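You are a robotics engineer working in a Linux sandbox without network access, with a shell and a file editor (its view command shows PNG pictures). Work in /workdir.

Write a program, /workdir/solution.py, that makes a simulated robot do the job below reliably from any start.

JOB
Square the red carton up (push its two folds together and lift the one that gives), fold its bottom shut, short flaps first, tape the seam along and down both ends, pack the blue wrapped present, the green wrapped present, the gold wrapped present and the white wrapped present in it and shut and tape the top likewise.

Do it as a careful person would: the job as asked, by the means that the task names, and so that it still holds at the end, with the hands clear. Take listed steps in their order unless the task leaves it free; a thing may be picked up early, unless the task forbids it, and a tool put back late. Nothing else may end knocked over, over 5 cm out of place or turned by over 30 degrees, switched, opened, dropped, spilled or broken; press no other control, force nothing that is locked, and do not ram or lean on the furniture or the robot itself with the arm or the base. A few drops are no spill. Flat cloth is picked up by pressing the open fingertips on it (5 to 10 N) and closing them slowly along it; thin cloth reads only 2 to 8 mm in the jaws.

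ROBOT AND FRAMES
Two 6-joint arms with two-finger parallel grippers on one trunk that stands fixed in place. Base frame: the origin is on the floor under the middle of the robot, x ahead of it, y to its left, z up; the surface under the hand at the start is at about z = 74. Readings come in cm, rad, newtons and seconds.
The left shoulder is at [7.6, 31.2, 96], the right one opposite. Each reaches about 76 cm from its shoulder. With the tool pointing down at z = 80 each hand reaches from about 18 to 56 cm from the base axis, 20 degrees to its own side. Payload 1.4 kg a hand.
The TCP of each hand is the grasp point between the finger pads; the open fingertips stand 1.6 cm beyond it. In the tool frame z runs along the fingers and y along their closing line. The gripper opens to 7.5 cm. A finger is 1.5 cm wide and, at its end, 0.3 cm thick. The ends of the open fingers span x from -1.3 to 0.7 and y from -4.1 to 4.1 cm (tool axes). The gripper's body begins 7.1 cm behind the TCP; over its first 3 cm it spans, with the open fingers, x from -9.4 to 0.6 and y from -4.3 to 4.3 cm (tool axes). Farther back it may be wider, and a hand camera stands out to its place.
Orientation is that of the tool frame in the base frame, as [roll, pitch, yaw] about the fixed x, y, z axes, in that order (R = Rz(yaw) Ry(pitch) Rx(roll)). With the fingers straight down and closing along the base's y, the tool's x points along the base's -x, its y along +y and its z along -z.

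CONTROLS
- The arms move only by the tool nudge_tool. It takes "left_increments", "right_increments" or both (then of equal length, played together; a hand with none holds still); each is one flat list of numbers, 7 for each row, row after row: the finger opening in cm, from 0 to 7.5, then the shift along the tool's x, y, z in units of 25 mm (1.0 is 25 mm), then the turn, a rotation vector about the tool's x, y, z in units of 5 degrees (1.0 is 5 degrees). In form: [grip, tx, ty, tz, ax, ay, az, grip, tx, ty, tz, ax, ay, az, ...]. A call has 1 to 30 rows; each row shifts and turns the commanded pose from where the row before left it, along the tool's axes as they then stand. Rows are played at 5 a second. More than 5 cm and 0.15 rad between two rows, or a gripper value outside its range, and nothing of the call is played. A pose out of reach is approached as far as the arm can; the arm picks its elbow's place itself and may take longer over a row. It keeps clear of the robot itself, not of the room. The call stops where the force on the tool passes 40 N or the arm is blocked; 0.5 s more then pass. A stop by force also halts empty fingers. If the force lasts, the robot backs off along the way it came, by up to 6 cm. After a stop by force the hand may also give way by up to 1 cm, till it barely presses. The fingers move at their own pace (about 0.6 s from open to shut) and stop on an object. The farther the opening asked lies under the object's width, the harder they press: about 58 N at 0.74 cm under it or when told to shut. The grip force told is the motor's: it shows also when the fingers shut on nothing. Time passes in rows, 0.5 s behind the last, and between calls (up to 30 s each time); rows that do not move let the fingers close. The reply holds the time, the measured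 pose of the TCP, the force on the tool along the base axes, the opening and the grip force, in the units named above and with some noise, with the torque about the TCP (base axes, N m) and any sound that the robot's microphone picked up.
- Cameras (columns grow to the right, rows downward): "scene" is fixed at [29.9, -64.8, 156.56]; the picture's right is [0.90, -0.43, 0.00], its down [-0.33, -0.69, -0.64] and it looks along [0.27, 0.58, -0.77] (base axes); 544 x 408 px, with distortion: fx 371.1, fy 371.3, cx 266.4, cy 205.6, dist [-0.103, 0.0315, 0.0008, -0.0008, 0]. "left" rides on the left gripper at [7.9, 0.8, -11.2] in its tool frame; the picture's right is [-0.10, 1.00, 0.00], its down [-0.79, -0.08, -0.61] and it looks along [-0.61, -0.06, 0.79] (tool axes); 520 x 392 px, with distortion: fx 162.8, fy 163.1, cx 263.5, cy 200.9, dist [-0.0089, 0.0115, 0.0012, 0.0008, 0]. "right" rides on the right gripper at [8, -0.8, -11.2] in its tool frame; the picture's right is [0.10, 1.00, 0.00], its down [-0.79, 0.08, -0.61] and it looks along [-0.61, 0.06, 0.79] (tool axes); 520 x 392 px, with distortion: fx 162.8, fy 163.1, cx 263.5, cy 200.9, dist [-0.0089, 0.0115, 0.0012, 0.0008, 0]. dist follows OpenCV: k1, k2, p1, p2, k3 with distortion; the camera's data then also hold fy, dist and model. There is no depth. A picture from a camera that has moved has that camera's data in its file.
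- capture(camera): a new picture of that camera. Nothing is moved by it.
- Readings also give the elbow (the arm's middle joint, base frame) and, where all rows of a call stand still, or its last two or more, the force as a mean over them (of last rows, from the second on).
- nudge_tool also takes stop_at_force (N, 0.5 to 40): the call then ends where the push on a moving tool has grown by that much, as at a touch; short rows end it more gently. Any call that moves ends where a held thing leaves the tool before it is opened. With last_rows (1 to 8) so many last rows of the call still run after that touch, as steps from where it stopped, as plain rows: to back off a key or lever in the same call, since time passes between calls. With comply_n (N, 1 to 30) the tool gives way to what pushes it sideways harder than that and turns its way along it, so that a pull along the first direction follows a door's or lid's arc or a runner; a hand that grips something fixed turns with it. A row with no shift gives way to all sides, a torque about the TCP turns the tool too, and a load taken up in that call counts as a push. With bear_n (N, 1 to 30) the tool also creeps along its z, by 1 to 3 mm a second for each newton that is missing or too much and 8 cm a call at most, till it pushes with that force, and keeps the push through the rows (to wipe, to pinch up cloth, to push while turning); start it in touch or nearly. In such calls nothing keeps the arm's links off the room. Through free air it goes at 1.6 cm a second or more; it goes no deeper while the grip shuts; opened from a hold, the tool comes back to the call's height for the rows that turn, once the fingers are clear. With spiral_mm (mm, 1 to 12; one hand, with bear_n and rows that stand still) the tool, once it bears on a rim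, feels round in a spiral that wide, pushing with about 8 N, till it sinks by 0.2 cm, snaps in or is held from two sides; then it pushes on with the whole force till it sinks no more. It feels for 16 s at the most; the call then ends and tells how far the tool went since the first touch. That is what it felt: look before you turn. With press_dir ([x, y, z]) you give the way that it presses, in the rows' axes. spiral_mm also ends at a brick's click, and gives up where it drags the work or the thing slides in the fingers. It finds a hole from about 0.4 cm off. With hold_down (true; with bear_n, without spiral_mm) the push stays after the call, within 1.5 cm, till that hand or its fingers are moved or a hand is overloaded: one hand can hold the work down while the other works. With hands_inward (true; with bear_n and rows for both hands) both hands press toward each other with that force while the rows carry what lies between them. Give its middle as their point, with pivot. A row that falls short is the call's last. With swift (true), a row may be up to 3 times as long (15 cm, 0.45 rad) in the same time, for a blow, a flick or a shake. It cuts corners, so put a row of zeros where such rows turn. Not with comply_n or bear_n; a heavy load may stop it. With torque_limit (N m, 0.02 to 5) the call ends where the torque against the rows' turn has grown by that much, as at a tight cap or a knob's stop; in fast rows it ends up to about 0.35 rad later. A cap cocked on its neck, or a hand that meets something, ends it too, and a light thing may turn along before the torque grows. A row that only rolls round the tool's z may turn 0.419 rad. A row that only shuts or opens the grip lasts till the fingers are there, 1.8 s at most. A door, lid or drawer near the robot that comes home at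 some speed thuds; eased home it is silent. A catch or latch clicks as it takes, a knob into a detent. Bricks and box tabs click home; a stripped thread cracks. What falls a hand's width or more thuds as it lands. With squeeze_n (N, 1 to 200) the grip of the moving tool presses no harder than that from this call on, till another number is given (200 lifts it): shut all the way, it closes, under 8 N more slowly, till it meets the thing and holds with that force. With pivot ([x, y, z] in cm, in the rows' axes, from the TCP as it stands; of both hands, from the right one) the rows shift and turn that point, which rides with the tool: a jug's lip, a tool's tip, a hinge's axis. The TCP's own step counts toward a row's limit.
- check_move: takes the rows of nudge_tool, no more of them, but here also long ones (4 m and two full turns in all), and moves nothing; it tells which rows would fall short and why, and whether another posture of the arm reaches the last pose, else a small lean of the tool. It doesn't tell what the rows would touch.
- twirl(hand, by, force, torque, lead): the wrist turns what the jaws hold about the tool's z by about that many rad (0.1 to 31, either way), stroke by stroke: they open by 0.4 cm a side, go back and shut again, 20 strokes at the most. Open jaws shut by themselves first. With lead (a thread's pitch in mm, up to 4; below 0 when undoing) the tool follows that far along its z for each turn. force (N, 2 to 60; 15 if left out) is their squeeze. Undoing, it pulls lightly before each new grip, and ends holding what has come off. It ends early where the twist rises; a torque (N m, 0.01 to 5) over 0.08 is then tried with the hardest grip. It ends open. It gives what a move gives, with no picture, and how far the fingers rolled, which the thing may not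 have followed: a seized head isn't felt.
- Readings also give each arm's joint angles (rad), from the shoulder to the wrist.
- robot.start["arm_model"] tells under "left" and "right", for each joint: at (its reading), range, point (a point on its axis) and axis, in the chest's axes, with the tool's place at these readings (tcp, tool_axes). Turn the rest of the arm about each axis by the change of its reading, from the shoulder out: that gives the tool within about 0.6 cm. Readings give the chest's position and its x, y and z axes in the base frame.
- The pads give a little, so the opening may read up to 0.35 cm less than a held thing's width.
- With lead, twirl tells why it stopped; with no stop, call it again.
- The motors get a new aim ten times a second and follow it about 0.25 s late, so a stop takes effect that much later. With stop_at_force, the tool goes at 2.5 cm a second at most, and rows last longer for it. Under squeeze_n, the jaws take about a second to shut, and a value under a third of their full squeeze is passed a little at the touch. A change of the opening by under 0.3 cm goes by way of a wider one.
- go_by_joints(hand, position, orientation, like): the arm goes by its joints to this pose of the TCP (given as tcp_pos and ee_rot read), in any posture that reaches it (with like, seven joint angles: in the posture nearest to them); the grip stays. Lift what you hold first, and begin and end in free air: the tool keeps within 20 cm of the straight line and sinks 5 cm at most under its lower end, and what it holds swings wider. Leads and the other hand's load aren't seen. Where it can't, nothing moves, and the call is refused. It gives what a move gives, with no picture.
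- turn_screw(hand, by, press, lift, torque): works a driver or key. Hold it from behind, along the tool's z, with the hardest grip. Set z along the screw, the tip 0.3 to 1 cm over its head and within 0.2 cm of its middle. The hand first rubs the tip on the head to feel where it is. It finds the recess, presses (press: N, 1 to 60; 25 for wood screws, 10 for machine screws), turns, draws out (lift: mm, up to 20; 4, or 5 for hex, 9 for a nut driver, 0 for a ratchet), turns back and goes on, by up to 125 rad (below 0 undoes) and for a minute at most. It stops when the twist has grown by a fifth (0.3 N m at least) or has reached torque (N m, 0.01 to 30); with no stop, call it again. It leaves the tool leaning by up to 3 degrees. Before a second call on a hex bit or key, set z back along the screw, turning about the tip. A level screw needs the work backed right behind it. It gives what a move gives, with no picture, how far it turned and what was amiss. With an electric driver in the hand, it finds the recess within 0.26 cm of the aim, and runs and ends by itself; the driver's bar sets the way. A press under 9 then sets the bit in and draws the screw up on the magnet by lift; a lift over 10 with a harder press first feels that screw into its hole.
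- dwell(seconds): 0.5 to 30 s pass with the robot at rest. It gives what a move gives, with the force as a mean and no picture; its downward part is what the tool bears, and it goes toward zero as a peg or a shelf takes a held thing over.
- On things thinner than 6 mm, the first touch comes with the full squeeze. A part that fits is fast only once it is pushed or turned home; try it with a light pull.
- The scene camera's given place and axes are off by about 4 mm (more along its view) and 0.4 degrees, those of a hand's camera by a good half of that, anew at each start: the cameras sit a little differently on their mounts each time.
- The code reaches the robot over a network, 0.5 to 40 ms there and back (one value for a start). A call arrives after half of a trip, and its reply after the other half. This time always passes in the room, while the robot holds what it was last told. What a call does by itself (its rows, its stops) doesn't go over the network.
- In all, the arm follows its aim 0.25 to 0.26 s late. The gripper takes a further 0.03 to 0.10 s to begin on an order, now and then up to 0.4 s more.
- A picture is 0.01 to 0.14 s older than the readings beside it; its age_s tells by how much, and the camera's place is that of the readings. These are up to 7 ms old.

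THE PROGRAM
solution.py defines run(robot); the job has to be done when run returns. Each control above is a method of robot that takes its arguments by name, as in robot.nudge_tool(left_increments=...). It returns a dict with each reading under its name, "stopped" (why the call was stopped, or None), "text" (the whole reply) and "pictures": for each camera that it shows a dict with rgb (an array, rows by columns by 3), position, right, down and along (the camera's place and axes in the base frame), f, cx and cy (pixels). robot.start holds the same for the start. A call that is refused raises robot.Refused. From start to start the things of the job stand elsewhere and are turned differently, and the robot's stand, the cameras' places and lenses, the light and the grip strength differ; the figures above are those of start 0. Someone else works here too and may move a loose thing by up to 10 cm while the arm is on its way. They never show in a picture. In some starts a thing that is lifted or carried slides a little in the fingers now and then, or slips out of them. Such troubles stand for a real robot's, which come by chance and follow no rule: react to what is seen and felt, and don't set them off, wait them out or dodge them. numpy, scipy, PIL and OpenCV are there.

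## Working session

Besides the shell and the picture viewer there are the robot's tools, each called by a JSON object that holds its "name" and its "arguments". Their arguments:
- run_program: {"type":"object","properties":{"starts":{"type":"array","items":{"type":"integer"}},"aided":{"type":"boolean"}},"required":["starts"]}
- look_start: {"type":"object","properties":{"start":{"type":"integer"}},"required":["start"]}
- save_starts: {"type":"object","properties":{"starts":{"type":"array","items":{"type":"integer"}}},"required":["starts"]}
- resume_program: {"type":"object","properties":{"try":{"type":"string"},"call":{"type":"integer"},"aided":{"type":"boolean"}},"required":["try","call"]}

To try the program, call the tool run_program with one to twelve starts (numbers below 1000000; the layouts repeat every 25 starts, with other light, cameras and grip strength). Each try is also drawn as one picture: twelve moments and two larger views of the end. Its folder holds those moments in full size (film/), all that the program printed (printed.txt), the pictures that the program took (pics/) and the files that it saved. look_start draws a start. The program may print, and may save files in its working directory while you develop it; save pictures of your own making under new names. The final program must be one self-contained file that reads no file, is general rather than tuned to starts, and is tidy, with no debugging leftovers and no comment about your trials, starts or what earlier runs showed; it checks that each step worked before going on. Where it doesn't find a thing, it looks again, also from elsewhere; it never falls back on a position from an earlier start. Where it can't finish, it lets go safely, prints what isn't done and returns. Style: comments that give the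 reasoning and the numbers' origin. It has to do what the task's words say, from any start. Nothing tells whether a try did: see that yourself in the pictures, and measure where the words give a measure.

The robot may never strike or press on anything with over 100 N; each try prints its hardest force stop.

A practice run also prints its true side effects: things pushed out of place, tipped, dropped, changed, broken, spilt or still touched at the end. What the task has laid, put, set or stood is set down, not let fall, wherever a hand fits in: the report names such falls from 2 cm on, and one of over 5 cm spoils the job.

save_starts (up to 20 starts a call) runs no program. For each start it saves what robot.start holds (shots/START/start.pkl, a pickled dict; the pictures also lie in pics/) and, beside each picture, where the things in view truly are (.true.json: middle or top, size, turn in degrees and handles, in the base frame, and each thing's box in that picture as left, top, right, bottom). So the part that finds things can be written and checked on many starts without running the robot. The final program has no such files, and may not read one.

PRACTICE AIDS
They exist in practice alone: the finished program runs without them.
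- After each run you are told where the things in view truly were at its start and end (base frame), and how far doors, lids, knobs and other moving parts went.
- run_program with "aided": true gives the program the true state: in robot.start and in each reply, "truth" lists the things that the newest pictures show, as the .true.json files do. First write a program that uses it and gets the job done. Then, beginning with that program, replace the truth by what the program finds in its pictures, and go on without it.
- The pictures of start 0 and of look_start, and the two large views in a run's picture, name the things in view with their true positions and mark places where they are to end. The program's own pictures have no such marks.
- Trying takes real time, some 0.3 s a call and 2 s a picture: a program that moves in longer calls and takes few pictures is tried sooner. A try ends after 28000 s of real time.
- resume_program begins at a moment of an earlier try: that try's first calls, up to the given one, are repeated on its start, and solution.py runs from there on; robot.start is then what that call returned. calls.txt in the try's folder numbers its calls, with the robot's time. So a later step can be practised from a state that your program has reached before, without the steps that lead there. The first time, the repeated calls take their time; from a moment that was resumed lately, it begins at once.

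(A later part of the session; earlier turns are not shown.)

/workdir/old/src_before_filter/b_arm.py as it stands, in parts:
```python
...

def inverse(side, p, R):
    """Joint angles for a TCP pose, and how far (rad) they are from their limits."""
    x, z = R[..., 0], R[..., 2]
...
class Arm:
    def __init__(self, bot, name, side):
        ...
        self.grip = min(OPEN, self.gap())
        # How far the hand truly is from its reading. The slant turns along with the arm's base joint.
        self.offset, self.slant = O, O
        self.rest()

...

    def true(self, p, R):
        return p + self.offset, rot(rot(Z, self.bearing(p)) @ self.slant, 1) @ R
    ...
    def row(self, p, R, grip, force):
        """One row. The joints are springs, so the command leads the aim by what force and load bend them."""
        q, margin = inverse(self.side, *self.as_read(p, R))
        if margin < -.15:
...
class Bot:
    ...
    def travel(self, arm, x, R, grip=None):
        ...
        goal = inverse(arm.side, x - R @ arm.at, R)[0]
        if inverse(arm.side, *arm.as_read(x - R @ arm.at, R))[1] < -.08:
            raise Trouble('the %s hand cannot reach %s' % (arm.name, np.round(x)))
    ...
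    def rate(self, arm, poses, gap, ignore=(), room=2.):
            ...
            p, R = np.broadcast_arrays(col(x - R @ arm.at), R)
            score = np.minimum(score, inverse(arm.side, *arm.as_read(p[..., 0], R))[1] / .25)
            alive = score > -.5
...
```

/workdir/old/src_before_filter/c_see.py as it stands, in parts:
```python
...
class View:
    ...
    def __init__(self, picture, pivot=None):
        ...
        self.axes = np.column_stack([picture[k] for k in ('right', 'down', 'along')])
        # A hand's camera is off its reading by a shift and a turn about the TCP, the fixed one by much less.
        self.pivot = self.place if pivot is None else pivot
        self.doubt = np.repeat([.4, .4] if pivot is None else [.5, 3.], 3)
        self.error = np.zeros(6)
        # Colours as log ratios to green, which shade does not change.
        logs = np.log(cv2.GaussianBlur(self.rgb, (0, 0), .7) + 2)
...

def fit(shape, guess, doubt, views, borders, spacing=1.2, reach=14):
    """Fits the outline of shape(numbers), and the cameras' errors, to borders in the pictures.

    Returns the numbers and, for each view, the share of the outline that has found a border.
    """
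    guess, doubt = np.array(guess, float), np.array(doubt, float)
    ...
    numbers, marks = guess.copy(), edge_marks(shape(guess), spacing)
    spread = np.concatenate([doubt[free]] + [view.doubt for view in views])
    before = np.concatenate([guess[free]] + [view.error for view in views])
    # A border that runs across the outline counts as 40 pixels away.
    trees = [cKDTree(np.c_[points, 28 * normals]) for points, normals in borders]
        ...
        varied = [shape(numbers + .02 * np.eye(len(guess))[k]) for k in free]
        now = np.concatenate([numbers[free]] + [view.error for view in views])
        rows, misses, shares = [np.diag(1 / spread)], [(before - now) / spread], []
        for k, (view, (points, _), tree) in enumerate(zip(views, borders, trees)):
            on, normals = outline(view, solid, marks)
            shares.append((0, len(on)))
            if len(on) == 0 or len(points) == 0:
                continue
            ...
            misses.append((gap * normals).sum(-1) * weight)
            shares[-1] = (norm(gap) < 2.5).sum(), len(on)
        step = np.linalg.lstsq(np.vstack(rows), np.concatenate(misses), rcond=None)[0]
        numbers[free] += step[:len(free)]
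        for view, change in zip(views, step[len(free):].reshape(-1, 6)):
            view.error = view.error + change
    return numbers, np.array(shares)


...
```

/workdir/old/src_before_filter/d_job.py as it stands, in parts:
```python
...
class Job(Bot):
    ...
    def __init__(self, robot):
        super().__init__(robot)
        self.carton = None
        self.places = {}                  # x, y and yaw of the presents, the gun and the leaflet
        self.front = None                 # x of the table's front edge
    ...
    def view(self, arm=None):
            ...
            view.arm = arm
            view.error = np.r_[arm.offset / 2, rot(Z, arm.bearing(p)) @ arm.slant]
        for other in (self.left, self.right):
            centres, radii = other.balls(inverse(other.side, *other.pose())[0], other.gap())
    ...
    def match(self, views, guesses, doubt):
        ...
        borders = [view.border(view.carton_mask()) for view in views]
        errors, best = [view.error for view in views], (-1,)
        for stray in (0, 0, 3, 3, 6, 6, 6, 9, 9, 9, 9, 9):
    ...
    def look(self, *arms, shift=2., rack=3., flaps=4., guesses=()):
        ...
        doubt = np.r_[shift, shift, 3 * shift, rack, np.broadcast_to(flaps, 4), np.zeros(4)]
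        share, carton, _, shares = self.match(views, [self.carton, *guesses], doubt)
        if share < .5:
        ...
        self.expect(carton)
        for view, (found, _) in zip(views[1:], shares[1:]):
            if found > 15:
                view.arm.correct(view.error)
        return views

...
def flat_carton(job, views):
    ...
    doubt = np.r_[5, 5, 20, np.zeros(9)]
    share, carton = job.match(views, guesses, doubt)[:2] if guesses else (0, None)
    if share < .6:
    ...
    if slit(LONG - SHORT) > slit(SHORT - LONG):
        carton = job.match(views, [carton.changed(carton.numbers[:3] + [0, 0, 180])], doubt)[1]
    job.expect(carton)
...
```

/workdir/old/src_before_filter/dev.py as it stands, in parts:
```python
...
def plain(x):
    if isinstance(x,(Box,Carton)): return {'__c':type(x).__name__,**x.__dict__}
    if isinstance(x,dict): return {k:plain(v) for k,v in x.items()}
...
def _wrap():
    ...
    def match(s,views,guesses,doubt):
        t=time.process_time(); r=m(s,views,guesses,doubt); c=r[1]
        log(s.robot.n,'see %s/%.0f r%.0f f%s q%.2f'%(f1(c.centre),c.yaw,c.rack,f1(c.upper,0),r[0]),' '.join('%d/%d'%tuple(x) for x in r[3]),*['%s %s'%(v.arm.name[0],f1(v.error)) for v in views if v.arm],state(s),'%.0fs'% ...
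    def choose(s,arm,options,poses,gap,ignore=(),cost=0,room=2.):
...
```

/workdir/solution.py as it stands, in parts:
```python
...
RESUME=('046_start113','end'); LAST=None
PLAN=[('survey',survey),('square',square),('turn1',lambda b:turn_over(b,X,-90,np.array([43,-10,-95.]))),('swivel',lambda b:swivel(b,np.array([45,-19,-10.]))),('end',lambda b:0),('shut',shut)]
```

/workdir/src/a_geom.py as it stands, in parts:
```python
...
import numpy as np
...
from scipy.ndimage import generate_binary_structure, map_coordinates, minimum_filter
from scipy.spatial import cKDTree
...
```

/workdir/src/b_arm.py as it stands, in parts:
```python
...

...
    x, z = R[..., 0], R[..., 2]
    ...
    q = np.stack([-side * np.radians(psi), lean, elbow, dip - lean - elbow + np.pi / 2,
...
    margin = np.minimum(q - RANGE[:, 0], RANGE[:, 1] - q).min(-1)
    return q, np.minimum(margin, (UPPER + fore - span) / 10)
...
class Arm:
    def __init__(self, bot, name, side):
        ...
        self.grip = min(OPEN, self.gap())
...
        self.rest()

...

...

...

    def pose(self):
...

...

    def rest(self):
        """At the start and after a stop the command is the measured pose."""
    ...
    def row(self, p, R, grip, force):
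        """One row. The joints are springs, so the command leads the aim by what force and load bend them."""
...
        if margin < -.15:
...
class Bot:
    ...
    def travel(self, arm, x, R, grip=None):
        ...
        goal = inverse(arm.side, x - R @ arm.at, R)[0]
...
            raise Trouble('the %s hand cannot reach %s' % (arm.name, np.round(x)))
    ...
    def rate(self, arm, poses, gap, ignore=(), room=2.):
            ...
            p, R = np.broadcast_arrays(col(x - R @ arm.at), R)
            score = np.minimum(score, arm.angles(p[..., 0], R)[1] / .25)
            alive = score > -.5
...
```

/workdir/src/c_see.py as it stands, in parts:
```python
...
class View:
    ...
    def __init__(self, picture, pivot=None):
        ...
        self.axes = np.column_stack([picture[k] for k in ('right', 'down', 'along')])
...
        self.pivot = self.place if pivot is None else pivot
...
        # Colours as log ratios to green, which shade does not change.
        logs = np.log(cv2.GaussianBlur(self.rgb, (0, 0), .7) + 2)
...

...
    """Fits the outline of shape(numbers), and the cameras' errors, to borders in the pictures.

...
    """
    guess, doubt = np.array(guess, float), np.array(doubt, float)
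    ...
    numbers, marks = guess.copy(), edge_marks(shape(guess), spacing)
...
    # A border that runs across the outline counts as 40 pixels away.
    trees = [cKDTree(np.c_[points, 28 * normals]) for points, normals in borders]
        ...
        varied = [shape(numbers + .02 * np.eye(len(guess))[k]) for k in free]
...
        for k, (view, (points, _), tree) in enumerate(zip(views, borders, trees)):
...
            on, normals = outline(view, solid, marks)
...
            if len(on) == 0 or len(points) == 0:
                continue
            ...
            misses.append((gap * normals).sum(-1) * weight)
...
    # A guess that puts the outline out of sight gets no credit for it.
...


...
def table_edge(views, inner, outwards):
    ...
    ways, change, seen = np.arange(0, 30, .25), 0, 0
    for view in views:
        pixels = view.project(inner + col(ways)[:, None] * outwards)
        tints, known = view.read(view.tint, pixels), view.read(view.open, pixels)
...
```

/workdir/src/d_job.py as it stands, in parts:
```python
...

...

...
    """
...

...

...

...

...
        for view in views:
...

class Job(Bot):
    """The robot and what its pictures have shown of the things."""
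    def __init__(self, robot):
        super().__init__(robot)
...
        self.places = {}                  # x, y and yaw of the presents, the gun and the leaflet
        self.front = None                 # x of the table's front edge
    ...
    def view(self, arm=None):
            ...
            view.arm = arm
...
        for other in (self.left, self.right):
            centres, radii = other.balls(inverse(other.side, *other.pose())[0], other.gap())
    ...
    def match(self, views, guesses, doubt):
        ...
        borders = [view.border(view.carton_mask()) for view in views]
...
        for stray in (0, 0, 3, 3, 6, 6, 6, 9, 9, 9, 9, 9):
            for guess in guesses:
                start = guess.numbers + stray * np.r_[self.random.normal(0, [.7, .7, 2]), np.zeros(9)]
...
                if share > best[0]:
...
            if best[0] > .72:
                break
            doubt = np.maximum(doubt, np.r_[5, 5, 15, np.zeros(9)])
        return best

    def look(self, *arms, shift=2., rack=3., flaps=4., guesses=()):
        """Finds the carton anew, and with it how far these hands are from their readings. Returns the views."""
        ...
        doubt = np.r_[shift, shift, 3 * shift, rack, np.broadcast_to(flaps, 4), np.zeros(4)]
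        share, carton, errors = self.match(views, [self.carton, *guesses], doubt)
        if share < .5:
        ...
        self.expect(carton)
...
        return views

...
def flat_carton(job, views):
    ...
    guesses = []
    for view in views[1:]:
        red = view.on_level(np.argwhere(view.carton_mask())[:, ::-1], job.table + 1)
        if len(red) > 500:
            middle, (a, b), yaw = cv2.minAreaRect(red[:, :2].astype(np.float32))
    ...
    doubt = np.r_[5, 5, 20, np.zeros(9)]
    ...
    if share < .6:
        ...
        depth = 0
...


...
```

```bash
cd /workdir && cp -r src old/src_before_filter && python3 - <<'E'
def sub(f,a,b):
    s=open(f).read(); assert s.count(a)==1,(f,a,s.count(a)); open(f,'w').write(s.replace(a,b))
f='src/b_arm.py'
sub(f,'''def inverse(side, p, R):
    """Joint angles for a TCP pose, and how far (rad) they are from their limits."""''','''def inverse(side, p, R, zero=0):
    """Joint angles for a TCP pose, counted from zero, and how far (rad) they are from their limits."""''')
sub(f,"np.pi / 2 + side * yaw, -side * roll], -1)\n","np.pi / 2 + side * yaw, -side * roll], -1) - zero\n")
sub(f,'''        # How far the hand truly is from its reading. The slant turns along with the arm's base joint.
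        self.offset, self.slant = O, O
''','''        self.zero, self.offset = np.zeros(6), O      # how far the joints and the arm's base are off their readings
''')
s=open(f).read(); a=s.index('    def true(self, p, R):'); b=s.index('    def rest(self):')
s=s[:a]+'''    def angles(self, p, R):
        """What the joints read at a true pose, and their margin."""
        return inverse(self.side, p - self.offset, R, self.zero)

    def true(self, q):
        p, R = forward(self.side, q + self.zero)[:2]
        return p + self.offset, R

    def pose(self):
        return self.true(inverse(self.side, *self.reading())[0])

    def correct(self, zero, offset):
        """Takes on the errors that pictures have shown. The hand stays where it is."""
        q = self.angles(self.p, self.R)[0]
        self.zero, self.offset = zero, offset
        self.p, self.R = self.true(q)

'''+s[b:]
s=s.replace("q, margin = inverse(self.side, *self.as_read(p, R))","q, margin = self.angles(p, R)")
s=s.replace("if inverse(arm.side, *arm.as_read(x - R @ arm.at, R))[1] < -.08:","if arm.angles(x - R @ arm.at, R)[1] < -.08:")
s=s.replace("inverse(arm.side, *arm.as_read(p[..., 0], R))[1] / .25","arm.angles(p[..., 0], R)[1] / .25")
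open(f,'w').write(s)

f='src/c_see.py'
sub(f,'''        # A hand's camera is off its reading by a shift and a turn about the TCP, the fixed one by much less.
        self.pivot = self.place if pivot is None else pivot
        self.doubt = np.repeat([.4, .4] if pivot is None else [.5, 3.], 3)
        self.error = np.zeros(6)
''','''        # The camera is off its reading by a shift and a turn about the pivot, and these depend on the robot's errors.
        self.pivot = self.place if pivot is None else pivot
        self.error, self.depends = np.zeros(6), None
''')
sub(f,'''def fit(shape, guess, doubt, views, borders, spacing=1.2, reach=14):
    """Fits the outline of shape(numbers), and the cameras' errors, to borders in the pictures.

    Returns the numbers and, for each view, the share of the outline that has found a border.
    """''','''def fit(shape, guess, doubt, views, borders, errors, spacing=1.2, reach=14):
    """Fits the outline of shape(numbers), and the cameras' errors, to borders in the pictures.

    errors: what is known of the latter, as mean and covariance.
    Returns the numbers, the share of the outline that has found a border, and the errors anew.
    """''')
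sub(f,'''    spread = np.concatenate([doubt[free]] + [view.doubt for view in views])
    before = np.concatenate([guess[free]] + [view.error for view in views])
''','''    trust = block_diag(np.diag(1 / doubt[free]), np.linalg.inv(np.linalg.cholesky(errors[1])))
    before = np.r_[guess[free], errors[0]]
    now = before.copy()
''')
sub(f,'''        now = np.concatenate([numbers[free]] + [view.error for view in views])
        rows, misses, shares = [np.diag(1 / spread)], [(before - now) / spread], []
        for k, (view, (points, _), tree) in enumerate(zip(views, borders, trees)):
            on, normals = outline(view, solid, marks)
            shares.append((0, len(on)))
''','''        rows, misses, found, shown = [trust], [trust @ (before - now)], 0, 0
        for k, (view, (points, _), tree) in enumerate(zip(views, borders, trees)):
            view.error = now[len(free) + 6 * k:][:6]
            on, normals = outline(view, solid, marks)
            shown += len(on)
''')
sub(f,'''            shares[-1] = (norm(gap) < 2.5).sum(), len(on)
        step = np.linalg.lstsq(np.vstack(rows), np.concatenate(misses), rcond=None)[0]
        numbers[free] += step[:len(free)]
        for view, change in zip(views, step[len(free):].reshape(-1, 6)):
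            view.error = view.error + change
    return numbers, np.array(shares)
''','''            found += (norm(gap) < 2.5).sum()
        rows = np.vstack(rows)
        covariance = np.linalg.inv(rows.T @ rows)
        now = now + covariance @ rows.T @ np.concatenate(misses)
        numbers[free] = now[:len(free)]
    # A guess that puts the outline out of sight gets no credit for it.
    return numbers, found / (shown + 10), (now[len(free):], covariance[len(free):, len(free):])
''')
sub('src/a_geom.py','from scipy.ndimage','from scipy.linalg import block_diag\nfrom scipy.ndimage')

f='src/d_job.py'
sub(f,'''class Job(Bot):''','''class Errors:
    """How far the cameras, and with them the hands, are off their readings: a Kalman filter over all looks.

    For each arm: the joints' zeros, their play, the camera's shift on its mount and the shift of the arm's base.
    For the fixed camera: its shift and turn, and what a single picture errs. Play and the like are new at each look.
    """
    HAND = np.r_[1, 1, 1, 2.5, 2.5, 2.5, .2, .2, .2, .5, .5, .5, [.25] * 3, [.3] * 3]
    DOUBT = np.r_[HAND, HAND, [.4] * 6, [.15] * 6]
    FIRST = dict(left=0, right=18, scene=36)

    def __init__(self):
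        self.mean, self.covariance = np.zeros(len(self.DOUBT)), np.diag(self.DOUBT ** 2)

    def begin(self, view):
        """Sets a new picture's error as far as it is known."""
        first, own = self.FIRST[view.arm.name if view.arm else 'scene'], [np.eye(6)] * 2
        if view.arm:
            p, R, points, axes = forward(view.arm.side, inverse(view.arm.side, *view.arm.reading())[0])
            own = [np.vstack([np.radians(np.cross(axes, p - points)).T, axes.T])] * 2 + [np.eye(6, 3) @ R, np.eye(6, 3)]
        view.depends = np.zeros((6, len(self.mean)))
        view.depends[:, first:first + sum(part.shape[1] for part in own)] = np.hstack(own)
        new = np.arange(6, 12) + first
        self.mean[new] = self.covariance[new] = self.covariance[:, new] = 0
        self.covariance[new, new] = self.DOUBT[new] ** 2
        view.error = view.depends @ self.mean

    def of(self, views):
        depends = np.vstack([view.depends for view in views])
        return depends @ self.mean, depends @ self.covariance @ depends.T

    def learn(self, views, errors, arms):
        """Takes on what a fit has found."""
        mean, covariance = self.of(views)
        gain = self.covariance @ np.vstack([view.depends for view in views]).T @ np.linalg.inv(covariance)
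        self.mean = self.mean + gain @ (errors[0] - mean)
        self.covariance = self.covariance - gain @ (covariance - errors[1]) @ gain.T
        for view in views:
            view.error = view.depends @ self.mean
        for arm in arms:
            own = self.mean[self.FIRST[arm.name]:]
            arm.correct(np.radians(own[:6] + own[6:12]), own[15:18])


class Job(Bot):''')
sub(f,"        self.carton = None\n","        self.carton, self.errors = None, Errors()\n")
sub(f,"            view.error = np.r_[arm.offset / 2, rot(Z, arm.bearing(p)) @ arm.slant]\n","        self.errors.begin(view)\n")
s=open(f).read(); a=s.index("        errors, best = [view.error"); b=s.index("    def look(self")
s=s[:a]+'''        best = (-1,)
        for stray in (0, 0, 3, 3, 6, 6, 6, 9, 9, 9, 9, 9):
            for guess in guesses:
                start = guess.numbers + stray * np.r_[self.random.normal(0, [.7, .7, 2]), np.zeros(9)]
                numbers, share, errors = fit(lambda n: carton_solid(n, guess.stance, self.table), start, doubt,
                                             views, borders, self.errors.of(views), reach=14 if best[0] < 0 else 30)
                if share > best[0]:
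                    best = share, Carton(numbers, guess.stance, self.table), errors
            if best[0] > .72:
                break
            doubt = np.maximum(doubt, np.r_[5, 5, 15, np.zeros(9)])
        return best

'''+s[b:]
s=s.replace("share, carton, _, shares = self.match","share, carton, errors = self.match")
s=s.replace('''        for view, (found, _) in zip(views[1:], shares[1:]):
            if found > 15:
                view.arm.correct(view.error)
''','''        self.errors.learn(views, errors, (self.left, self.right))
''')
s=s.replace("share, carton = job.match(views, guesses, doubt)[:2] if guesses else (0, None)","share, carton, errors = job.match(views, guesses, doubt) if guesses else (0, None, None)")
s=s.replace('''        for view in views:
            pixels = view.project(job.spot(carton.numbers, 1.2) + spots)''','''        for view, error in zip(views, errors[0].reshape(-1, 6)):
            pixels = view.project(job.spot(carton.numbers, 1.2) + spots, error)''')
s=s.replace("carton = job.match(views, [carton.changed(carton.numbers[:3] + [0, 0, 180])], doubt)[1]","_, carton, errors = job.match(views, [carton.changed(carton.numbers[:3] + [0, 0, 180])], doubt)")
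s=s.replace('''    for view in views[1:]:
        view.arm.correct(view.error)
''','''    job.errors.learn(views, errors, (job.left, job.right))
''')
open(f,'w').write(s)
f='src/dev.py'
sub(f,"isinstance(x,(Box,Carton))","isinstance(x,(Box,Carton,Errors))")
sub(f,"""' '.join('%d/%d'%tuple(x) for x in r[3]),*['%s %s'%(v.arm.name[0],f1(v.error)) for v in views if v.arm]""","""*['%s %s'%(v.arm.name[0],f1(e)) for v,e in zip(views,r[2][0].reshape(-1,6)) if v.arm]""")
sub('tools/dry.py',"p,R=a.as_read(a.p,a.R);","p,R=M['forward'](a.side,a.angles(a.p,a.R)[0])[:2];")
E
grep -n "as_read\|slant\|\.doubt" src/*.py tools/dry*.py
cat > /tmp/t3.py <<'E'
import sys; sys.path.insert(0,'/workdir/tools')
from vis import *
from calib import true_carton
cal={(x['run'],x['k']):x for x in pickle.load(open('/workdir/view/cal_113.pkl','rb'))}
E=Errors()
for run,lo,hi in (('045_start113',0,23),('046',0,99),('050',0,94)):
    R=recs(run); d=glob.glob('/workdir/runs/%s*'%run)[0]; caps=[k for k in sorted(R) if R[k]['what']=='capture']; fs=sorted(glob.glob(d+'/pics/*.png')); fs=fs[len(fs)-len(caps):]
    for k in caps:
        if R[k]['kw']['camera']!='scene' or not 10<k<hi: continue
        grp=[k]
        while grp[-1]+1 in caps and R[grp[-1]+1]['kw']['camera']!='scene': grp.append(grp[-1]+1)
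        class P:
            start=R[k]; n=k-1; last=R[k]
            def capture(s,camera): s.n+=1; s.last={**s.last,**R[s.n]}; return {**R[s.n],'pictures':{camera:pic(fs[caps.index(s.n)])}}
        j=Job(P()); thaw(j,R[k]['job']); j.errors=E; E.learn.__func__
        for a in (j.left,j.right):
            own=E.mean[E.FIRST[a.name]:]; a.zero,a.offset=np.radians(own[:6]),own[15:18]
        arms=[getattr(j,R[q]['kw']['camera']) for q in grp[1:]]
        if j.carton is None: views=[j.view(a) for a in (None,*arms)]; flat_carton(j,views)
        else: views=j.look(*arms,rack=15 if k in(59,) else 3*(j.carton.rack>9),flaps=4*(k>76),shift=3)
        c,_=true_carton(list({t['name']:t for q in grp for t in R[q]['truth']}.values()),j.carton)
        print(run[:3],k,'carton err',(j.carton.numbers-c.numbers)[:4].round(1),*['%s %s'%(v.arm.name[0],(v.error-cal[run,q]['e']).round(1)) for v,q in zip(views[1:],grp[1:]) if (run,q) in cal])
print(E.mean.round(1).reshape(-1,6))
E
python3 /tmp/t3.py
```

```text
tools/dry_patch.py:15:        log('DRY why',*['[m%.2f %s]'%(m,why(s,arm,q,gap)) for q,m in [inverse(arm.side,*arm.as_read(x-R@arm.at,R)) for x,R,*_ in poses(*options[k])]]); s.things=T
045 11 carton err [-0.4 -0.7 -0.1 -0. ] l [-0.6 -0.9  0.   0.3 -0.3  0.1] r [-0.5 -0.1  0.5 -0.8  0.3 -0.5]
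045 15 carton err [-0.6 -0.5 -0.2 -0. ] r [-0.5 -0.3 -0.3 -0.3 -0.2 -0.3]
045 18 carton err [-0.6 -1.   0.2 -0. ] l [-0.8 -1.  -0.   0.  -0.3  0.2]
045 21 carton err [ 0.2 -0.9  0.8 -0. ] l [-0.3 -1.  -0.1 -0.1 -0.1  0.7]
046 28 carton err [-0.4 -0.6  0.7 -0. ] l [-0.7 -0.6  0.1  0.1  0.1  0.7] r [-0.5 -0.6 -0.2 -0.2 -0.9  0.6]
046 33 carton err [-0.6 -0.5 -0.2 -0.1] l [-0.8 -0.5  0.1  0.1 -0.2  0.3] r [-0.8 -0.5 -0.1 -0.1 -0.3 -0.3]
046 38 carton err [-0.6 -0.6 -0.2  0.1] l [-0.7 -0.6  0.1  0.3  0.1  0.1] r [-0.7 -0.5  0.  -0.1  0.  -0.3]
046 59 carton err [-0.2 -0.5  0.4 -0. ] l [-0.3 -0.5 -0.3 -0.3 -0.2  0.3] r [-0.1 -0.6 -0.1  0.2 -0.2  0.5]
046 65 carton err [-0.6 -0.7  0.4  0.5] l [-0.5 -0.6 -0.  -0.3 -0.2 -0.8] r [-1.2 -0.7  0.  -0.3  0.   0.1]
046 73 carton err [-0.5 -0.5 -0.1 -0.5] l [-0.8 -0.2 -0.3 -1.5  0.8  2.4] r [-0.6 -0.5 -0.2  0.3  0.3 -0.6]
046 79 carton err [-0.6  0.1 -0.7 -0.3]
046 87 carton err [-0.6 -0.  -0.8  1.5] r [-0.4 -0.7  0.1  0.8  0.2  0.8]
050 91 carton err [-0.5 -0.2 -0.1  0.3] r [-0.5 -0.  -0.3  1.9 -0.4 -0. ] l [-0.1 -0.1  0.3  0.3  1.  -0.8]
[[-1.   0.6  0.4  0.6 -3.7 -1.1]
 [ 0.   0.1  0.1  0.2 -0.  -0.2]
 [ 0.   0.2 -0.2 -0.1  0.2 -0. ]
 [-0.3  0.2  0.4  0.7 -0.4 -2.6]
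 [-0.   0.   0.   0.1  0.   0.1]
 [ 0.1  0.1  0.1  0.1 -0.1 -0. ]
 [ 0.1 -0.1 -0.1  0.   0.2  0. ]
 [ 0.  -0.  -0.   0.   0.   0. ]]
```

```bash
cd /workdir && sed -i 's/inverse(arm.side,\*arm.as_read(x-R@arm.at,R))/arm.angles(x-R@arm.at,R)/' tools/dry_patch.py && cat tools/dry_patch.py && python3 - <<'E'
s=open('src/f_shut.py').read()
a=s.index('def push_flaps(job')
s=s[:a]+'''def push_flaps(job, flaps, last):
    """Folds flaps to this angle and lets go. One hand always holds the light carton against the other's push."""
    for _ in job.until_still():
        pushes = [Push(job, arm, which, last) for arm, which in flaps.items()]
        for push in pushes:
            job.travel(push.arm, *push.ready(), push.gap)
        job.look(*flaps, shift=.7)
    job.move({push.arm: [push.ready(), push.touch(0, 2)] for push in pushes}, 1.5)
    before = 0
    for t in np.r_[0, np.linspace(.14, 1, int(last / 22) + 1)]:
        for _ in range(3):
            aims = {push.arm: [push.aim((before + t) / 2), push.aim(t)] for push in pushes}
            if job.left not in aims:
                aims[job.left] = [Aim(force=-HOLD * Z - step.force * [1, 1, 0]) for step in aims[job.right]]
            job.move(aims, .7)
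            before = t
            lag = np.mean([push.behind(t) for push in pushes])
            note(job)
            if lag < 7:
                break
        else:
            raise Trouble('a flap does not fold')
    job.move({push.arm: [push.touch(.8, .8), push.touch(.6, 1.5), push.touch(.45, 2)] for push in pushes}, 1)
    for push in pushes:
        set_flap(job, push.which, SET * last)


def pinch(job, angle, back=0):
    """The left hand's pose on the near end of the left flap, with the fingers in the flap's plane."""
    carton = job.carton
    R = rot(az(carton.yaw), angle) @ aim(carton.yaw, 12)
    return Flap(carton, LEFT).at(angle, 5.9) + (2.4 - LONG) * az(carton.yaw) - back * R[..., 2], R


def lock_short_flaps(job, bias):
    """Folds the left flap while the right hand's fingertips hold one short flap each. Tells whether it went.

    The short flaps spring back by 15 degrees from shut, and a long flap would jam against their edges.
    """
    left, right = job.left, job.right

    def press(heading, dip, above):
        return job.carton.at(bias, -.8, above), aim(job.carton.yaw + heading, dip)

    options = grid((76, 82, 88), range(50, 71, 4))
    for _ in job.until_still():
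        job.things['carton'] = job.carton.boards()
        job.travel(left, *pinch(job, job.carton.upper[LEFT], 7), 4)
        way = job.choose(right, options, lambda *way: [press(*way, 4), press(*way, 7)], OPEN, cost=abs(options - [85, 54]) @ [.01, .01])
        job.travel(right, *press(*way, 5), OPEN)
        job.look(left, right, shift=.7, flaps=(4, 0, 4, 0))
    first = job.carton.upper[LEFT]
    job.move({right: [press(*way, 3.5)], left: [pinch(job, first, 4)]}, 1)
    # The arms come to rest some millimetres off their aim, and here 6 mm are all there is to spare.
    miss = (right.point() - right.aimed()) @ az(job.carton.yaw) * az(job.carton.yaw)
    right.move(press(*way, -.7)[0] - miss, force=-3 * Z, step=.6)
    note(job, 'pressed', f1(right.point() - right.aimed()))
    left.move(*pinch(job, first), step=1)
    left.move(grip=0)
    for angles in ((10, 20), (30,), (42, 54, 66, 77)):
        job.move({left: [Aim(*pinch(job, angle), force=-2 * Z) for angle in angles]}, 1)
        note(job, 'pinch', angles[-1], f1(left.point() - left.aimed()), f1(rotvec(left.pose()[1] @ left.R.T)))
        # A jammed flap levers the carton up, and the hand with it.
        if (left.point() - left.aimed())[2] > 1.2:
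            left.move(*pinch(job, 0), step=1)
            let_go(left)
            right.move(*press(*way, 5), step=1)
            return False
    left.move(force=-HOLD * Z)
    right.move(right.aimed() - 3 * right.R[:, 2], step=1)
    right.move(*press(*way, 7))
    for which, angle in ((LEFT, 77), (FAR, 88), (NEAR, 88)):
        set_flap(job, which, angle)
    return True


def let_go(arm, back=7):
    arm.move(force=O)
    arm.move(grip=3)
    arm.shift(-back * arm.R[:, 2], step=1.5)


def shut(job):
    """Folds the upper flaps, the short ones first. The long ones are left standing like a roof."""
    left, right = job.left, job.right
    push_flaps(job, {right: FAR, left: NEAR}, 124)
    if not any(lock_short_flaps(job, bias) for bias in (0, 0, .6, -.6, 1.1, -1.1)):
        raise Trouble('the left flap jams on the short ones')
    push_flaps(job, {right: RIGHT}, 90)
    left.move(*pinch(job, SET * 77), step=1)
    let_go(left)
    set_flap(job, LEFT, SET * 77)
    job.look(left, right, shift=.7, flaps=(10, 0, 10, 0))
    if min(job.carton.upper[[LEFT, RIGHT]]) < 35:
        raise Trouble('the long flaps sprang open')
'''
s=s.replace("HOLD = 8 ","SET = .59                                 # the share of a bend that a crease keeps\nHOLD = 8 ")
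s=s.replace("    job.move({push.arm: [push.ready(), push.touch(0, 2)]","    job.move({push.arm: [push.ready(), push.touch(0, 2)]")
open('src/f_shut.py','w').write(s)
E
cat > src/exp.py <<'E'
RESUME=None; LAST=None
PLAN=[('survey',survey),('square',square),('turn1',lambda b:turn_over(b,X,-90,np.array([43,-10,-95.]))),('swivel',lambda b:swivel(b,np.array([45,-19,-10.]))),('shut',shut)]
E
tools/mk.sh 046:end 2>&1 | tail -5; sed -i "s/('shut',shut)/('end',lambda b:0),('shut',shut)/" src/exp.py; tools/mk.sh 046:end
```

```text
_route=Bot.route
def why(s,arm,q,gap):
    c,r=arm.balls(q,gap); out=[('table',c[:,2]-s.table-r)]+[(k,b.distance(c)-r) for k,bs in {**s.things,'stand':STAND}.items() for b in bs]
    o=s.other(arm); out+=[('arm%d'%i,norm(c-a)-b-r) for i,(a,b) in enumerate(zip(*o.balls(o.joints(),o.grip)))]
    k,d=min(out,key=lambda x:x[1].min()); return '%s/ball%d %.1f'%(k,d.argmin(),d.min())
def route(s,arm,goal,gap):
    try: return _route(s,arm,goal,gap)
    except Trouble: log('DRY route',[why(s,arm,mix(arm.joints(),goal,t),gap) for t in (0,.2,.4,.6,.7,.8,.9,1)]); raise
Bot.route=route
_choose=Bot.choose
def choose(s,arm,options,poses,gap,ignore=(),cost=0,room=2.):
    sc=s.rate(arm,poses(*options.T),gap,ignore,room); k=np.argmax(sc-cost)
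    if sc[k]<.4:
        T=s.things; s.things={a:b for a,b in T.items() if a not in ignore}
        log('DRY why',*['[m%.2f %s]'%(m,why(s,arm,q,gap)) for q,m in [arm.angles(x-R@arm.at,R) for x,R,*_ in poses(*options[k])]]); s.things=T
    return _choose(s,arm,options,poses,gap,ignore,cost,room)
Bot.choose=choose
046:end  ValueError("'end' is not in list")
####  046:end
046:end dry ok sim 63 cpu 2.0
####  046:end
DRY why [m0.17 carton/ball18 3.8] [m0.47 carton/ball10 2.5] [m0.60 carton/ball17 3.5] [m0.57 carton/ball17 2.5] [m0.52 carton/ball17 1.2] [m0.42 carton/ball18 0.6]
   pick choose right 0.32 [80. 25. 70.]
   pick choose left 0.65 [ 0. 20. 50.]
   pick choose right 0.84 [88. 54.]
   pick choose right 1.00 [70. 20. 35.]
```

```bash
cd /workdir && sed -i "s/('end',lambda b:0),//" src/exp.py; cat src/[a-z]_*.py src/dev.py src/exp.py > solution.py; cat > tools/logs.sh <<'E'
#!/bin/bash
# logs.sh [grep pattern] : logs of the newest run_program call
cd /workdir; N=$(ls runs | tail -1 | cut -d_ -f1); for R in runs/${N}_*; do echo "#### $R"; cut -c1-200 $R/log.txt | grep -E "${1:-.}"; done
E
chmod +x tools/logs.sh
```

```text
(no output)
```

{"name": "run_program", "arguments": {"starts": [112,113], "aided": true}}

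```text
start 112: the program ran to its end; ended at 257 s after 145 calls; force stops 0; side effects: gift carton back bottom is still touched; gift carton front bottom is still touched; picture: runs/051_start112/film.png
truly, at the start (base frame, cm): red carton middle [36.0, -20.7, 74.2], turned 33.0 degrees; wrapped present middle [27.4, 4.7, 75.9], turned -28.0 degrees; red carton inside top [38.4, -24.5, 82.3], turned 33.0 degrees; wrapped present middle [27.6, 16.2, 76.0], turned 33.0 degrees; wrapped present middle [53.2, 11.2, 75.7], turned -141.0 degrees; wrapped present middle [38.3, 16.3, 76.0], turned -89.0 degrees; red carton left top flap middle [28.7, -15.1, 74.8], turned to 0.0 degrees (shut 90.0, open 0.0); red carton front top flap middle [31.0, -13.1, 74.2], turned to 0.0 degrees (shut 90.0, open 0.0); red carton left wall middle [33.5, -22.4, 74.8], turned to 2.0 degrees (shut 90.0, open 0.0); red carton left bottom flap middle [38.2, -29.7, 74.8], turned to 0.0 degrees (shut 90.0, open 0.0); red carton front bottom flap middle [41.0, -28.4, 74.2], turned to 0.0 degrees (shut 90.0, open 0.0); red carton back top flap middle [44.3, -4.3, 75.1], turned to 0.0 degrees (shut 90.0, open 0.0); red carton back wall middle [49.4, -12.0, 75.1], turned to 178.0 degrees (shut 90.0, open 0.0); red carton right top flap middle [47.1, -3.0, 74.5], turned to -0.0 degrees (shut 90.0, open 0.0); kettle switch middle [58.8, 51.3, 85.8], turned to 0.0 degrees (shut 0.0, open 14.0); red carton back bottom flap middle [54.4, -19.6, 75.1], turned to 0.0 degrees (shut 90.0, open 0.0)
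truly, at the end (base frame, cm): red carton middle [43.4, -9.5, 87.1], turned 173.0 degrees; wrapped present middle [27.3, 7.0, 75.9], turned -11.0 degrees; wrapped present middle [27.6, 16.2, 76.0], turned 33.0 degrees; wrapped present middle [53.2, 11.2, 75.7], turned -141.0 degrees; wrapped present middle [38.3, 16.3, 76.0], turned -89.0 degrees; red carton back bottom flap middle [41.3, -21.8, 93.5], turned to 71.3 degrees (shut 90.0, open 0.0); red carton right bottom flap middle [35.1, -16.8, 91.9], turned to 89.2 degrees (shut 90.0, open 0.0); red carton right wall middle [31.1, -16.2, 87.1], turned to 87.8 degrees (shut 90.0, open 0.0); red carton front bottom flap middle [43.0, -13.5, 92.8], turned to 81.2 degrees (shut 90.0, open 0.0); red carton left bottom flap middle [49.2, -18.3, 91.8], turned to 89.5 degrees (shut 90.0, open 0.0); red carton back wall middle [40.9, -25.7, 87.1], turned to 92.2 degrees (shut 90.0, open 0.0); red carton right top flap middle [31.1, -16.2, 78.4], turned to -0.0 degrees (shut 90.0, open 0.0); red carton left wall middle [53.3, -19.0, 87.1], turned to 87.8 degrees (shut 90.0, open 0.0); red carton back top flap middle [40.9, -25.7, 78.0], turned to -0.3 degrees (shut 90.0, open 0.0); red carton front top flap middle [43.4, -9.8, 78.0], turned to 3.9 degrees (shut 90.0, open 0.0); blue tape gun middle [49.2, -49.2, 76.9], turned 32.0 degrees
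truly, parts that move: red carton left top flap turns from 90 (shut) to 0 (open) degrees: 0 at the start, 0 to 0.4 on the way, 0.4 at the end; red carton front top flap turns from 90 (shut) to 0 (open) degrees: 0 at the start, 0 to 4 on the way, 3.9 at the end; red carton left wall turns from 90 (shut) to 0 (open) degrees: 2 at the start, 2 to 135 on the way, 87.8 at the end; red carton left bottom flap turns from 90 (shut) to 0 (open) degrees: 0 at the start, 0 to 116.9 on the way, 89.5 at the end; red carton front bottom flap turns from 90 (shut) to 0 (open) degrees: 0 at the start, -0.9 to 81.2 on the way, 81.2 at the end; red carton back top flap turns from 90 (shut) to 0 (open) degrees: 0 at the start, -0.3 to 1.4 on the way, -0.3 at the end; red carton back wall turns from 90 (shut) to 0 (open) degrees: 178 at the start, 45 to 178 on the way, 92.2 at the end; red carton right top flap turns from 90 (shut) to 0 (open) degrees: -0 at the start, -0 to -0 on the way, -0 at the end

start 113: the program ran to its end; ended at 219 s after 127 calls; force stops 0; side effects: none; picture: runs/051_start113/film.png
truly, at the start (base frame, cm): wrapped present middle [41.9, 3.3, 75.9], turned -7.0 degrees; red carton inside top [42.3, -13.9, 82.3], turned -84.0 degrees; wrapped present middle [38.7, 16.1, 76.0], turned 124.0 degrees; wrapped present middle [63.2, 6.8, 75.7], turned -67.0 degrees; wrapped present middle [53.8, 6.9, 76.0], turned -3.0 degrees; red carton left bottom flap middle [37.7, -11.4, 74.8], turned to 0.0 degrees (shut 90.0, open 0.0); red carton front bottom flap middle [37.7, -14.4, 74.2], turned to 0.0 degrees (shut 90.0, open 0.0); red carton back bottom flap middle [39.4, -30.3, 75.1], turned to 0.0 degrees (shut 90.0, open 0.0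); red carton left wall middle [46.4, -10.4, 74.8], turned to 2.0 degrees (shut 90.0, open 0.0); red carton back wall middle [48.5, -29.3, 75.1], turned to 178.0 degrees (shut 90.0, open 0.0); red carton left top flap middle [55.1, -9.5, 74.8], turned to 0.0 degrees (shut 90.0, open 0.0); red carton front top flap middle [55.8, -12.5, 74.2], turned to 0.0 degrees (shut 90.0, open 0.0); red carton back top flap middle [57.5, -28.4, 75.1], turned to 0.0 degrees (shut 90.0, open 0.0)
truly, at the end (base frame, cm): red carton middle [46.5, -10.1, 87.1], turned 174.0 degrees; wrapped present middle [41.9, 5.0, 75.9], turned -5.0 degrees; wrapped present middle [38.7, 16.1, 76.0], turned 124.0 degrees; wrapped present middle [63.2, 6.8, 75.7], turned -67.0 degrees; wrapped present middle [53.8, 6.9, 76.0], turned -3.0 degrees; red carton back bottom flap middle [45.2, -23.6, 95.1], turned to 44.5 degrees (shut 90.0, open 0.0); red carton right bottom flap middle [38.6, -17.5, 92.1], turned to 86.8 degrees (shut 90.0, open 0.0); red carton right wall middle [34.6, -17.1, 87.1], turned to 90.0 degrees (shut 90.0, open 0.0); red carton back wall middle [44.9, -26.4, 87.1], turned to 90.0 degrees (shut 90.0, open 0.0); red carton front bottom flap middle [46.3, -13.0, 95.1], turned to 45.4 degrees (shut 90.0, open 0.0); red carton left bottom flap middle [52.8, -19.0, 92.1], turned to 86.7 degrees (shut 90.0, open 0.0); red carton right top flap middle [34.6, -17.1, 78.4], turned to -0.0 degrees (shut 90.0, open 0.0); red carton front top flap middle [46.5, -10.2, 78.0], turned to 1.3 degrees (shut 90.0, open 0.0); blue tape gun middle [54.3, -56.7, 76.9], turned 30.0 degrees
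truly, parts that move: red carton left bottom flap turns from 90 (shut) to 0 (open) degrees: 0 at the start, 0 to 114.7 on the way, 86.7 at the end; red carton front bottom flap turns from 90 (shut) to 0 (open) degrees: 0 at the start, -1.3 to 79.7 on the way, 45.4 at the end; red carton back bottom flap turns from 90 (shut) to 0 (open) degrees: 0 at the start, -1.4 to 90.2 on the way, 44.5 at the end; red carton left wall turns from 90 (shut) to 0 (open) degrees: 2 at the start, 2 to 135 on the way, 90 at the end; red carton back wall turns from 90 (shut) to 0 (open) degrees: 178 at the start, 45 to 178 on the way, 90 at the end; red carton left top flap turns from 90 (shut) to 0 (open) degrees: 0 at the start, 0 to 1.7 on the way, 1.4 at the end; red carton front top flap turns from 90 (shut) to 0 (open) degrees: 0 at the start, 0 to 6.6 on the way, 1.3 at the end; red carton back top flap turns from 90 (shut) to 0 (open) degrees: 0 at the start, 0 to 0.1 on the way, 0.1 at the end
```

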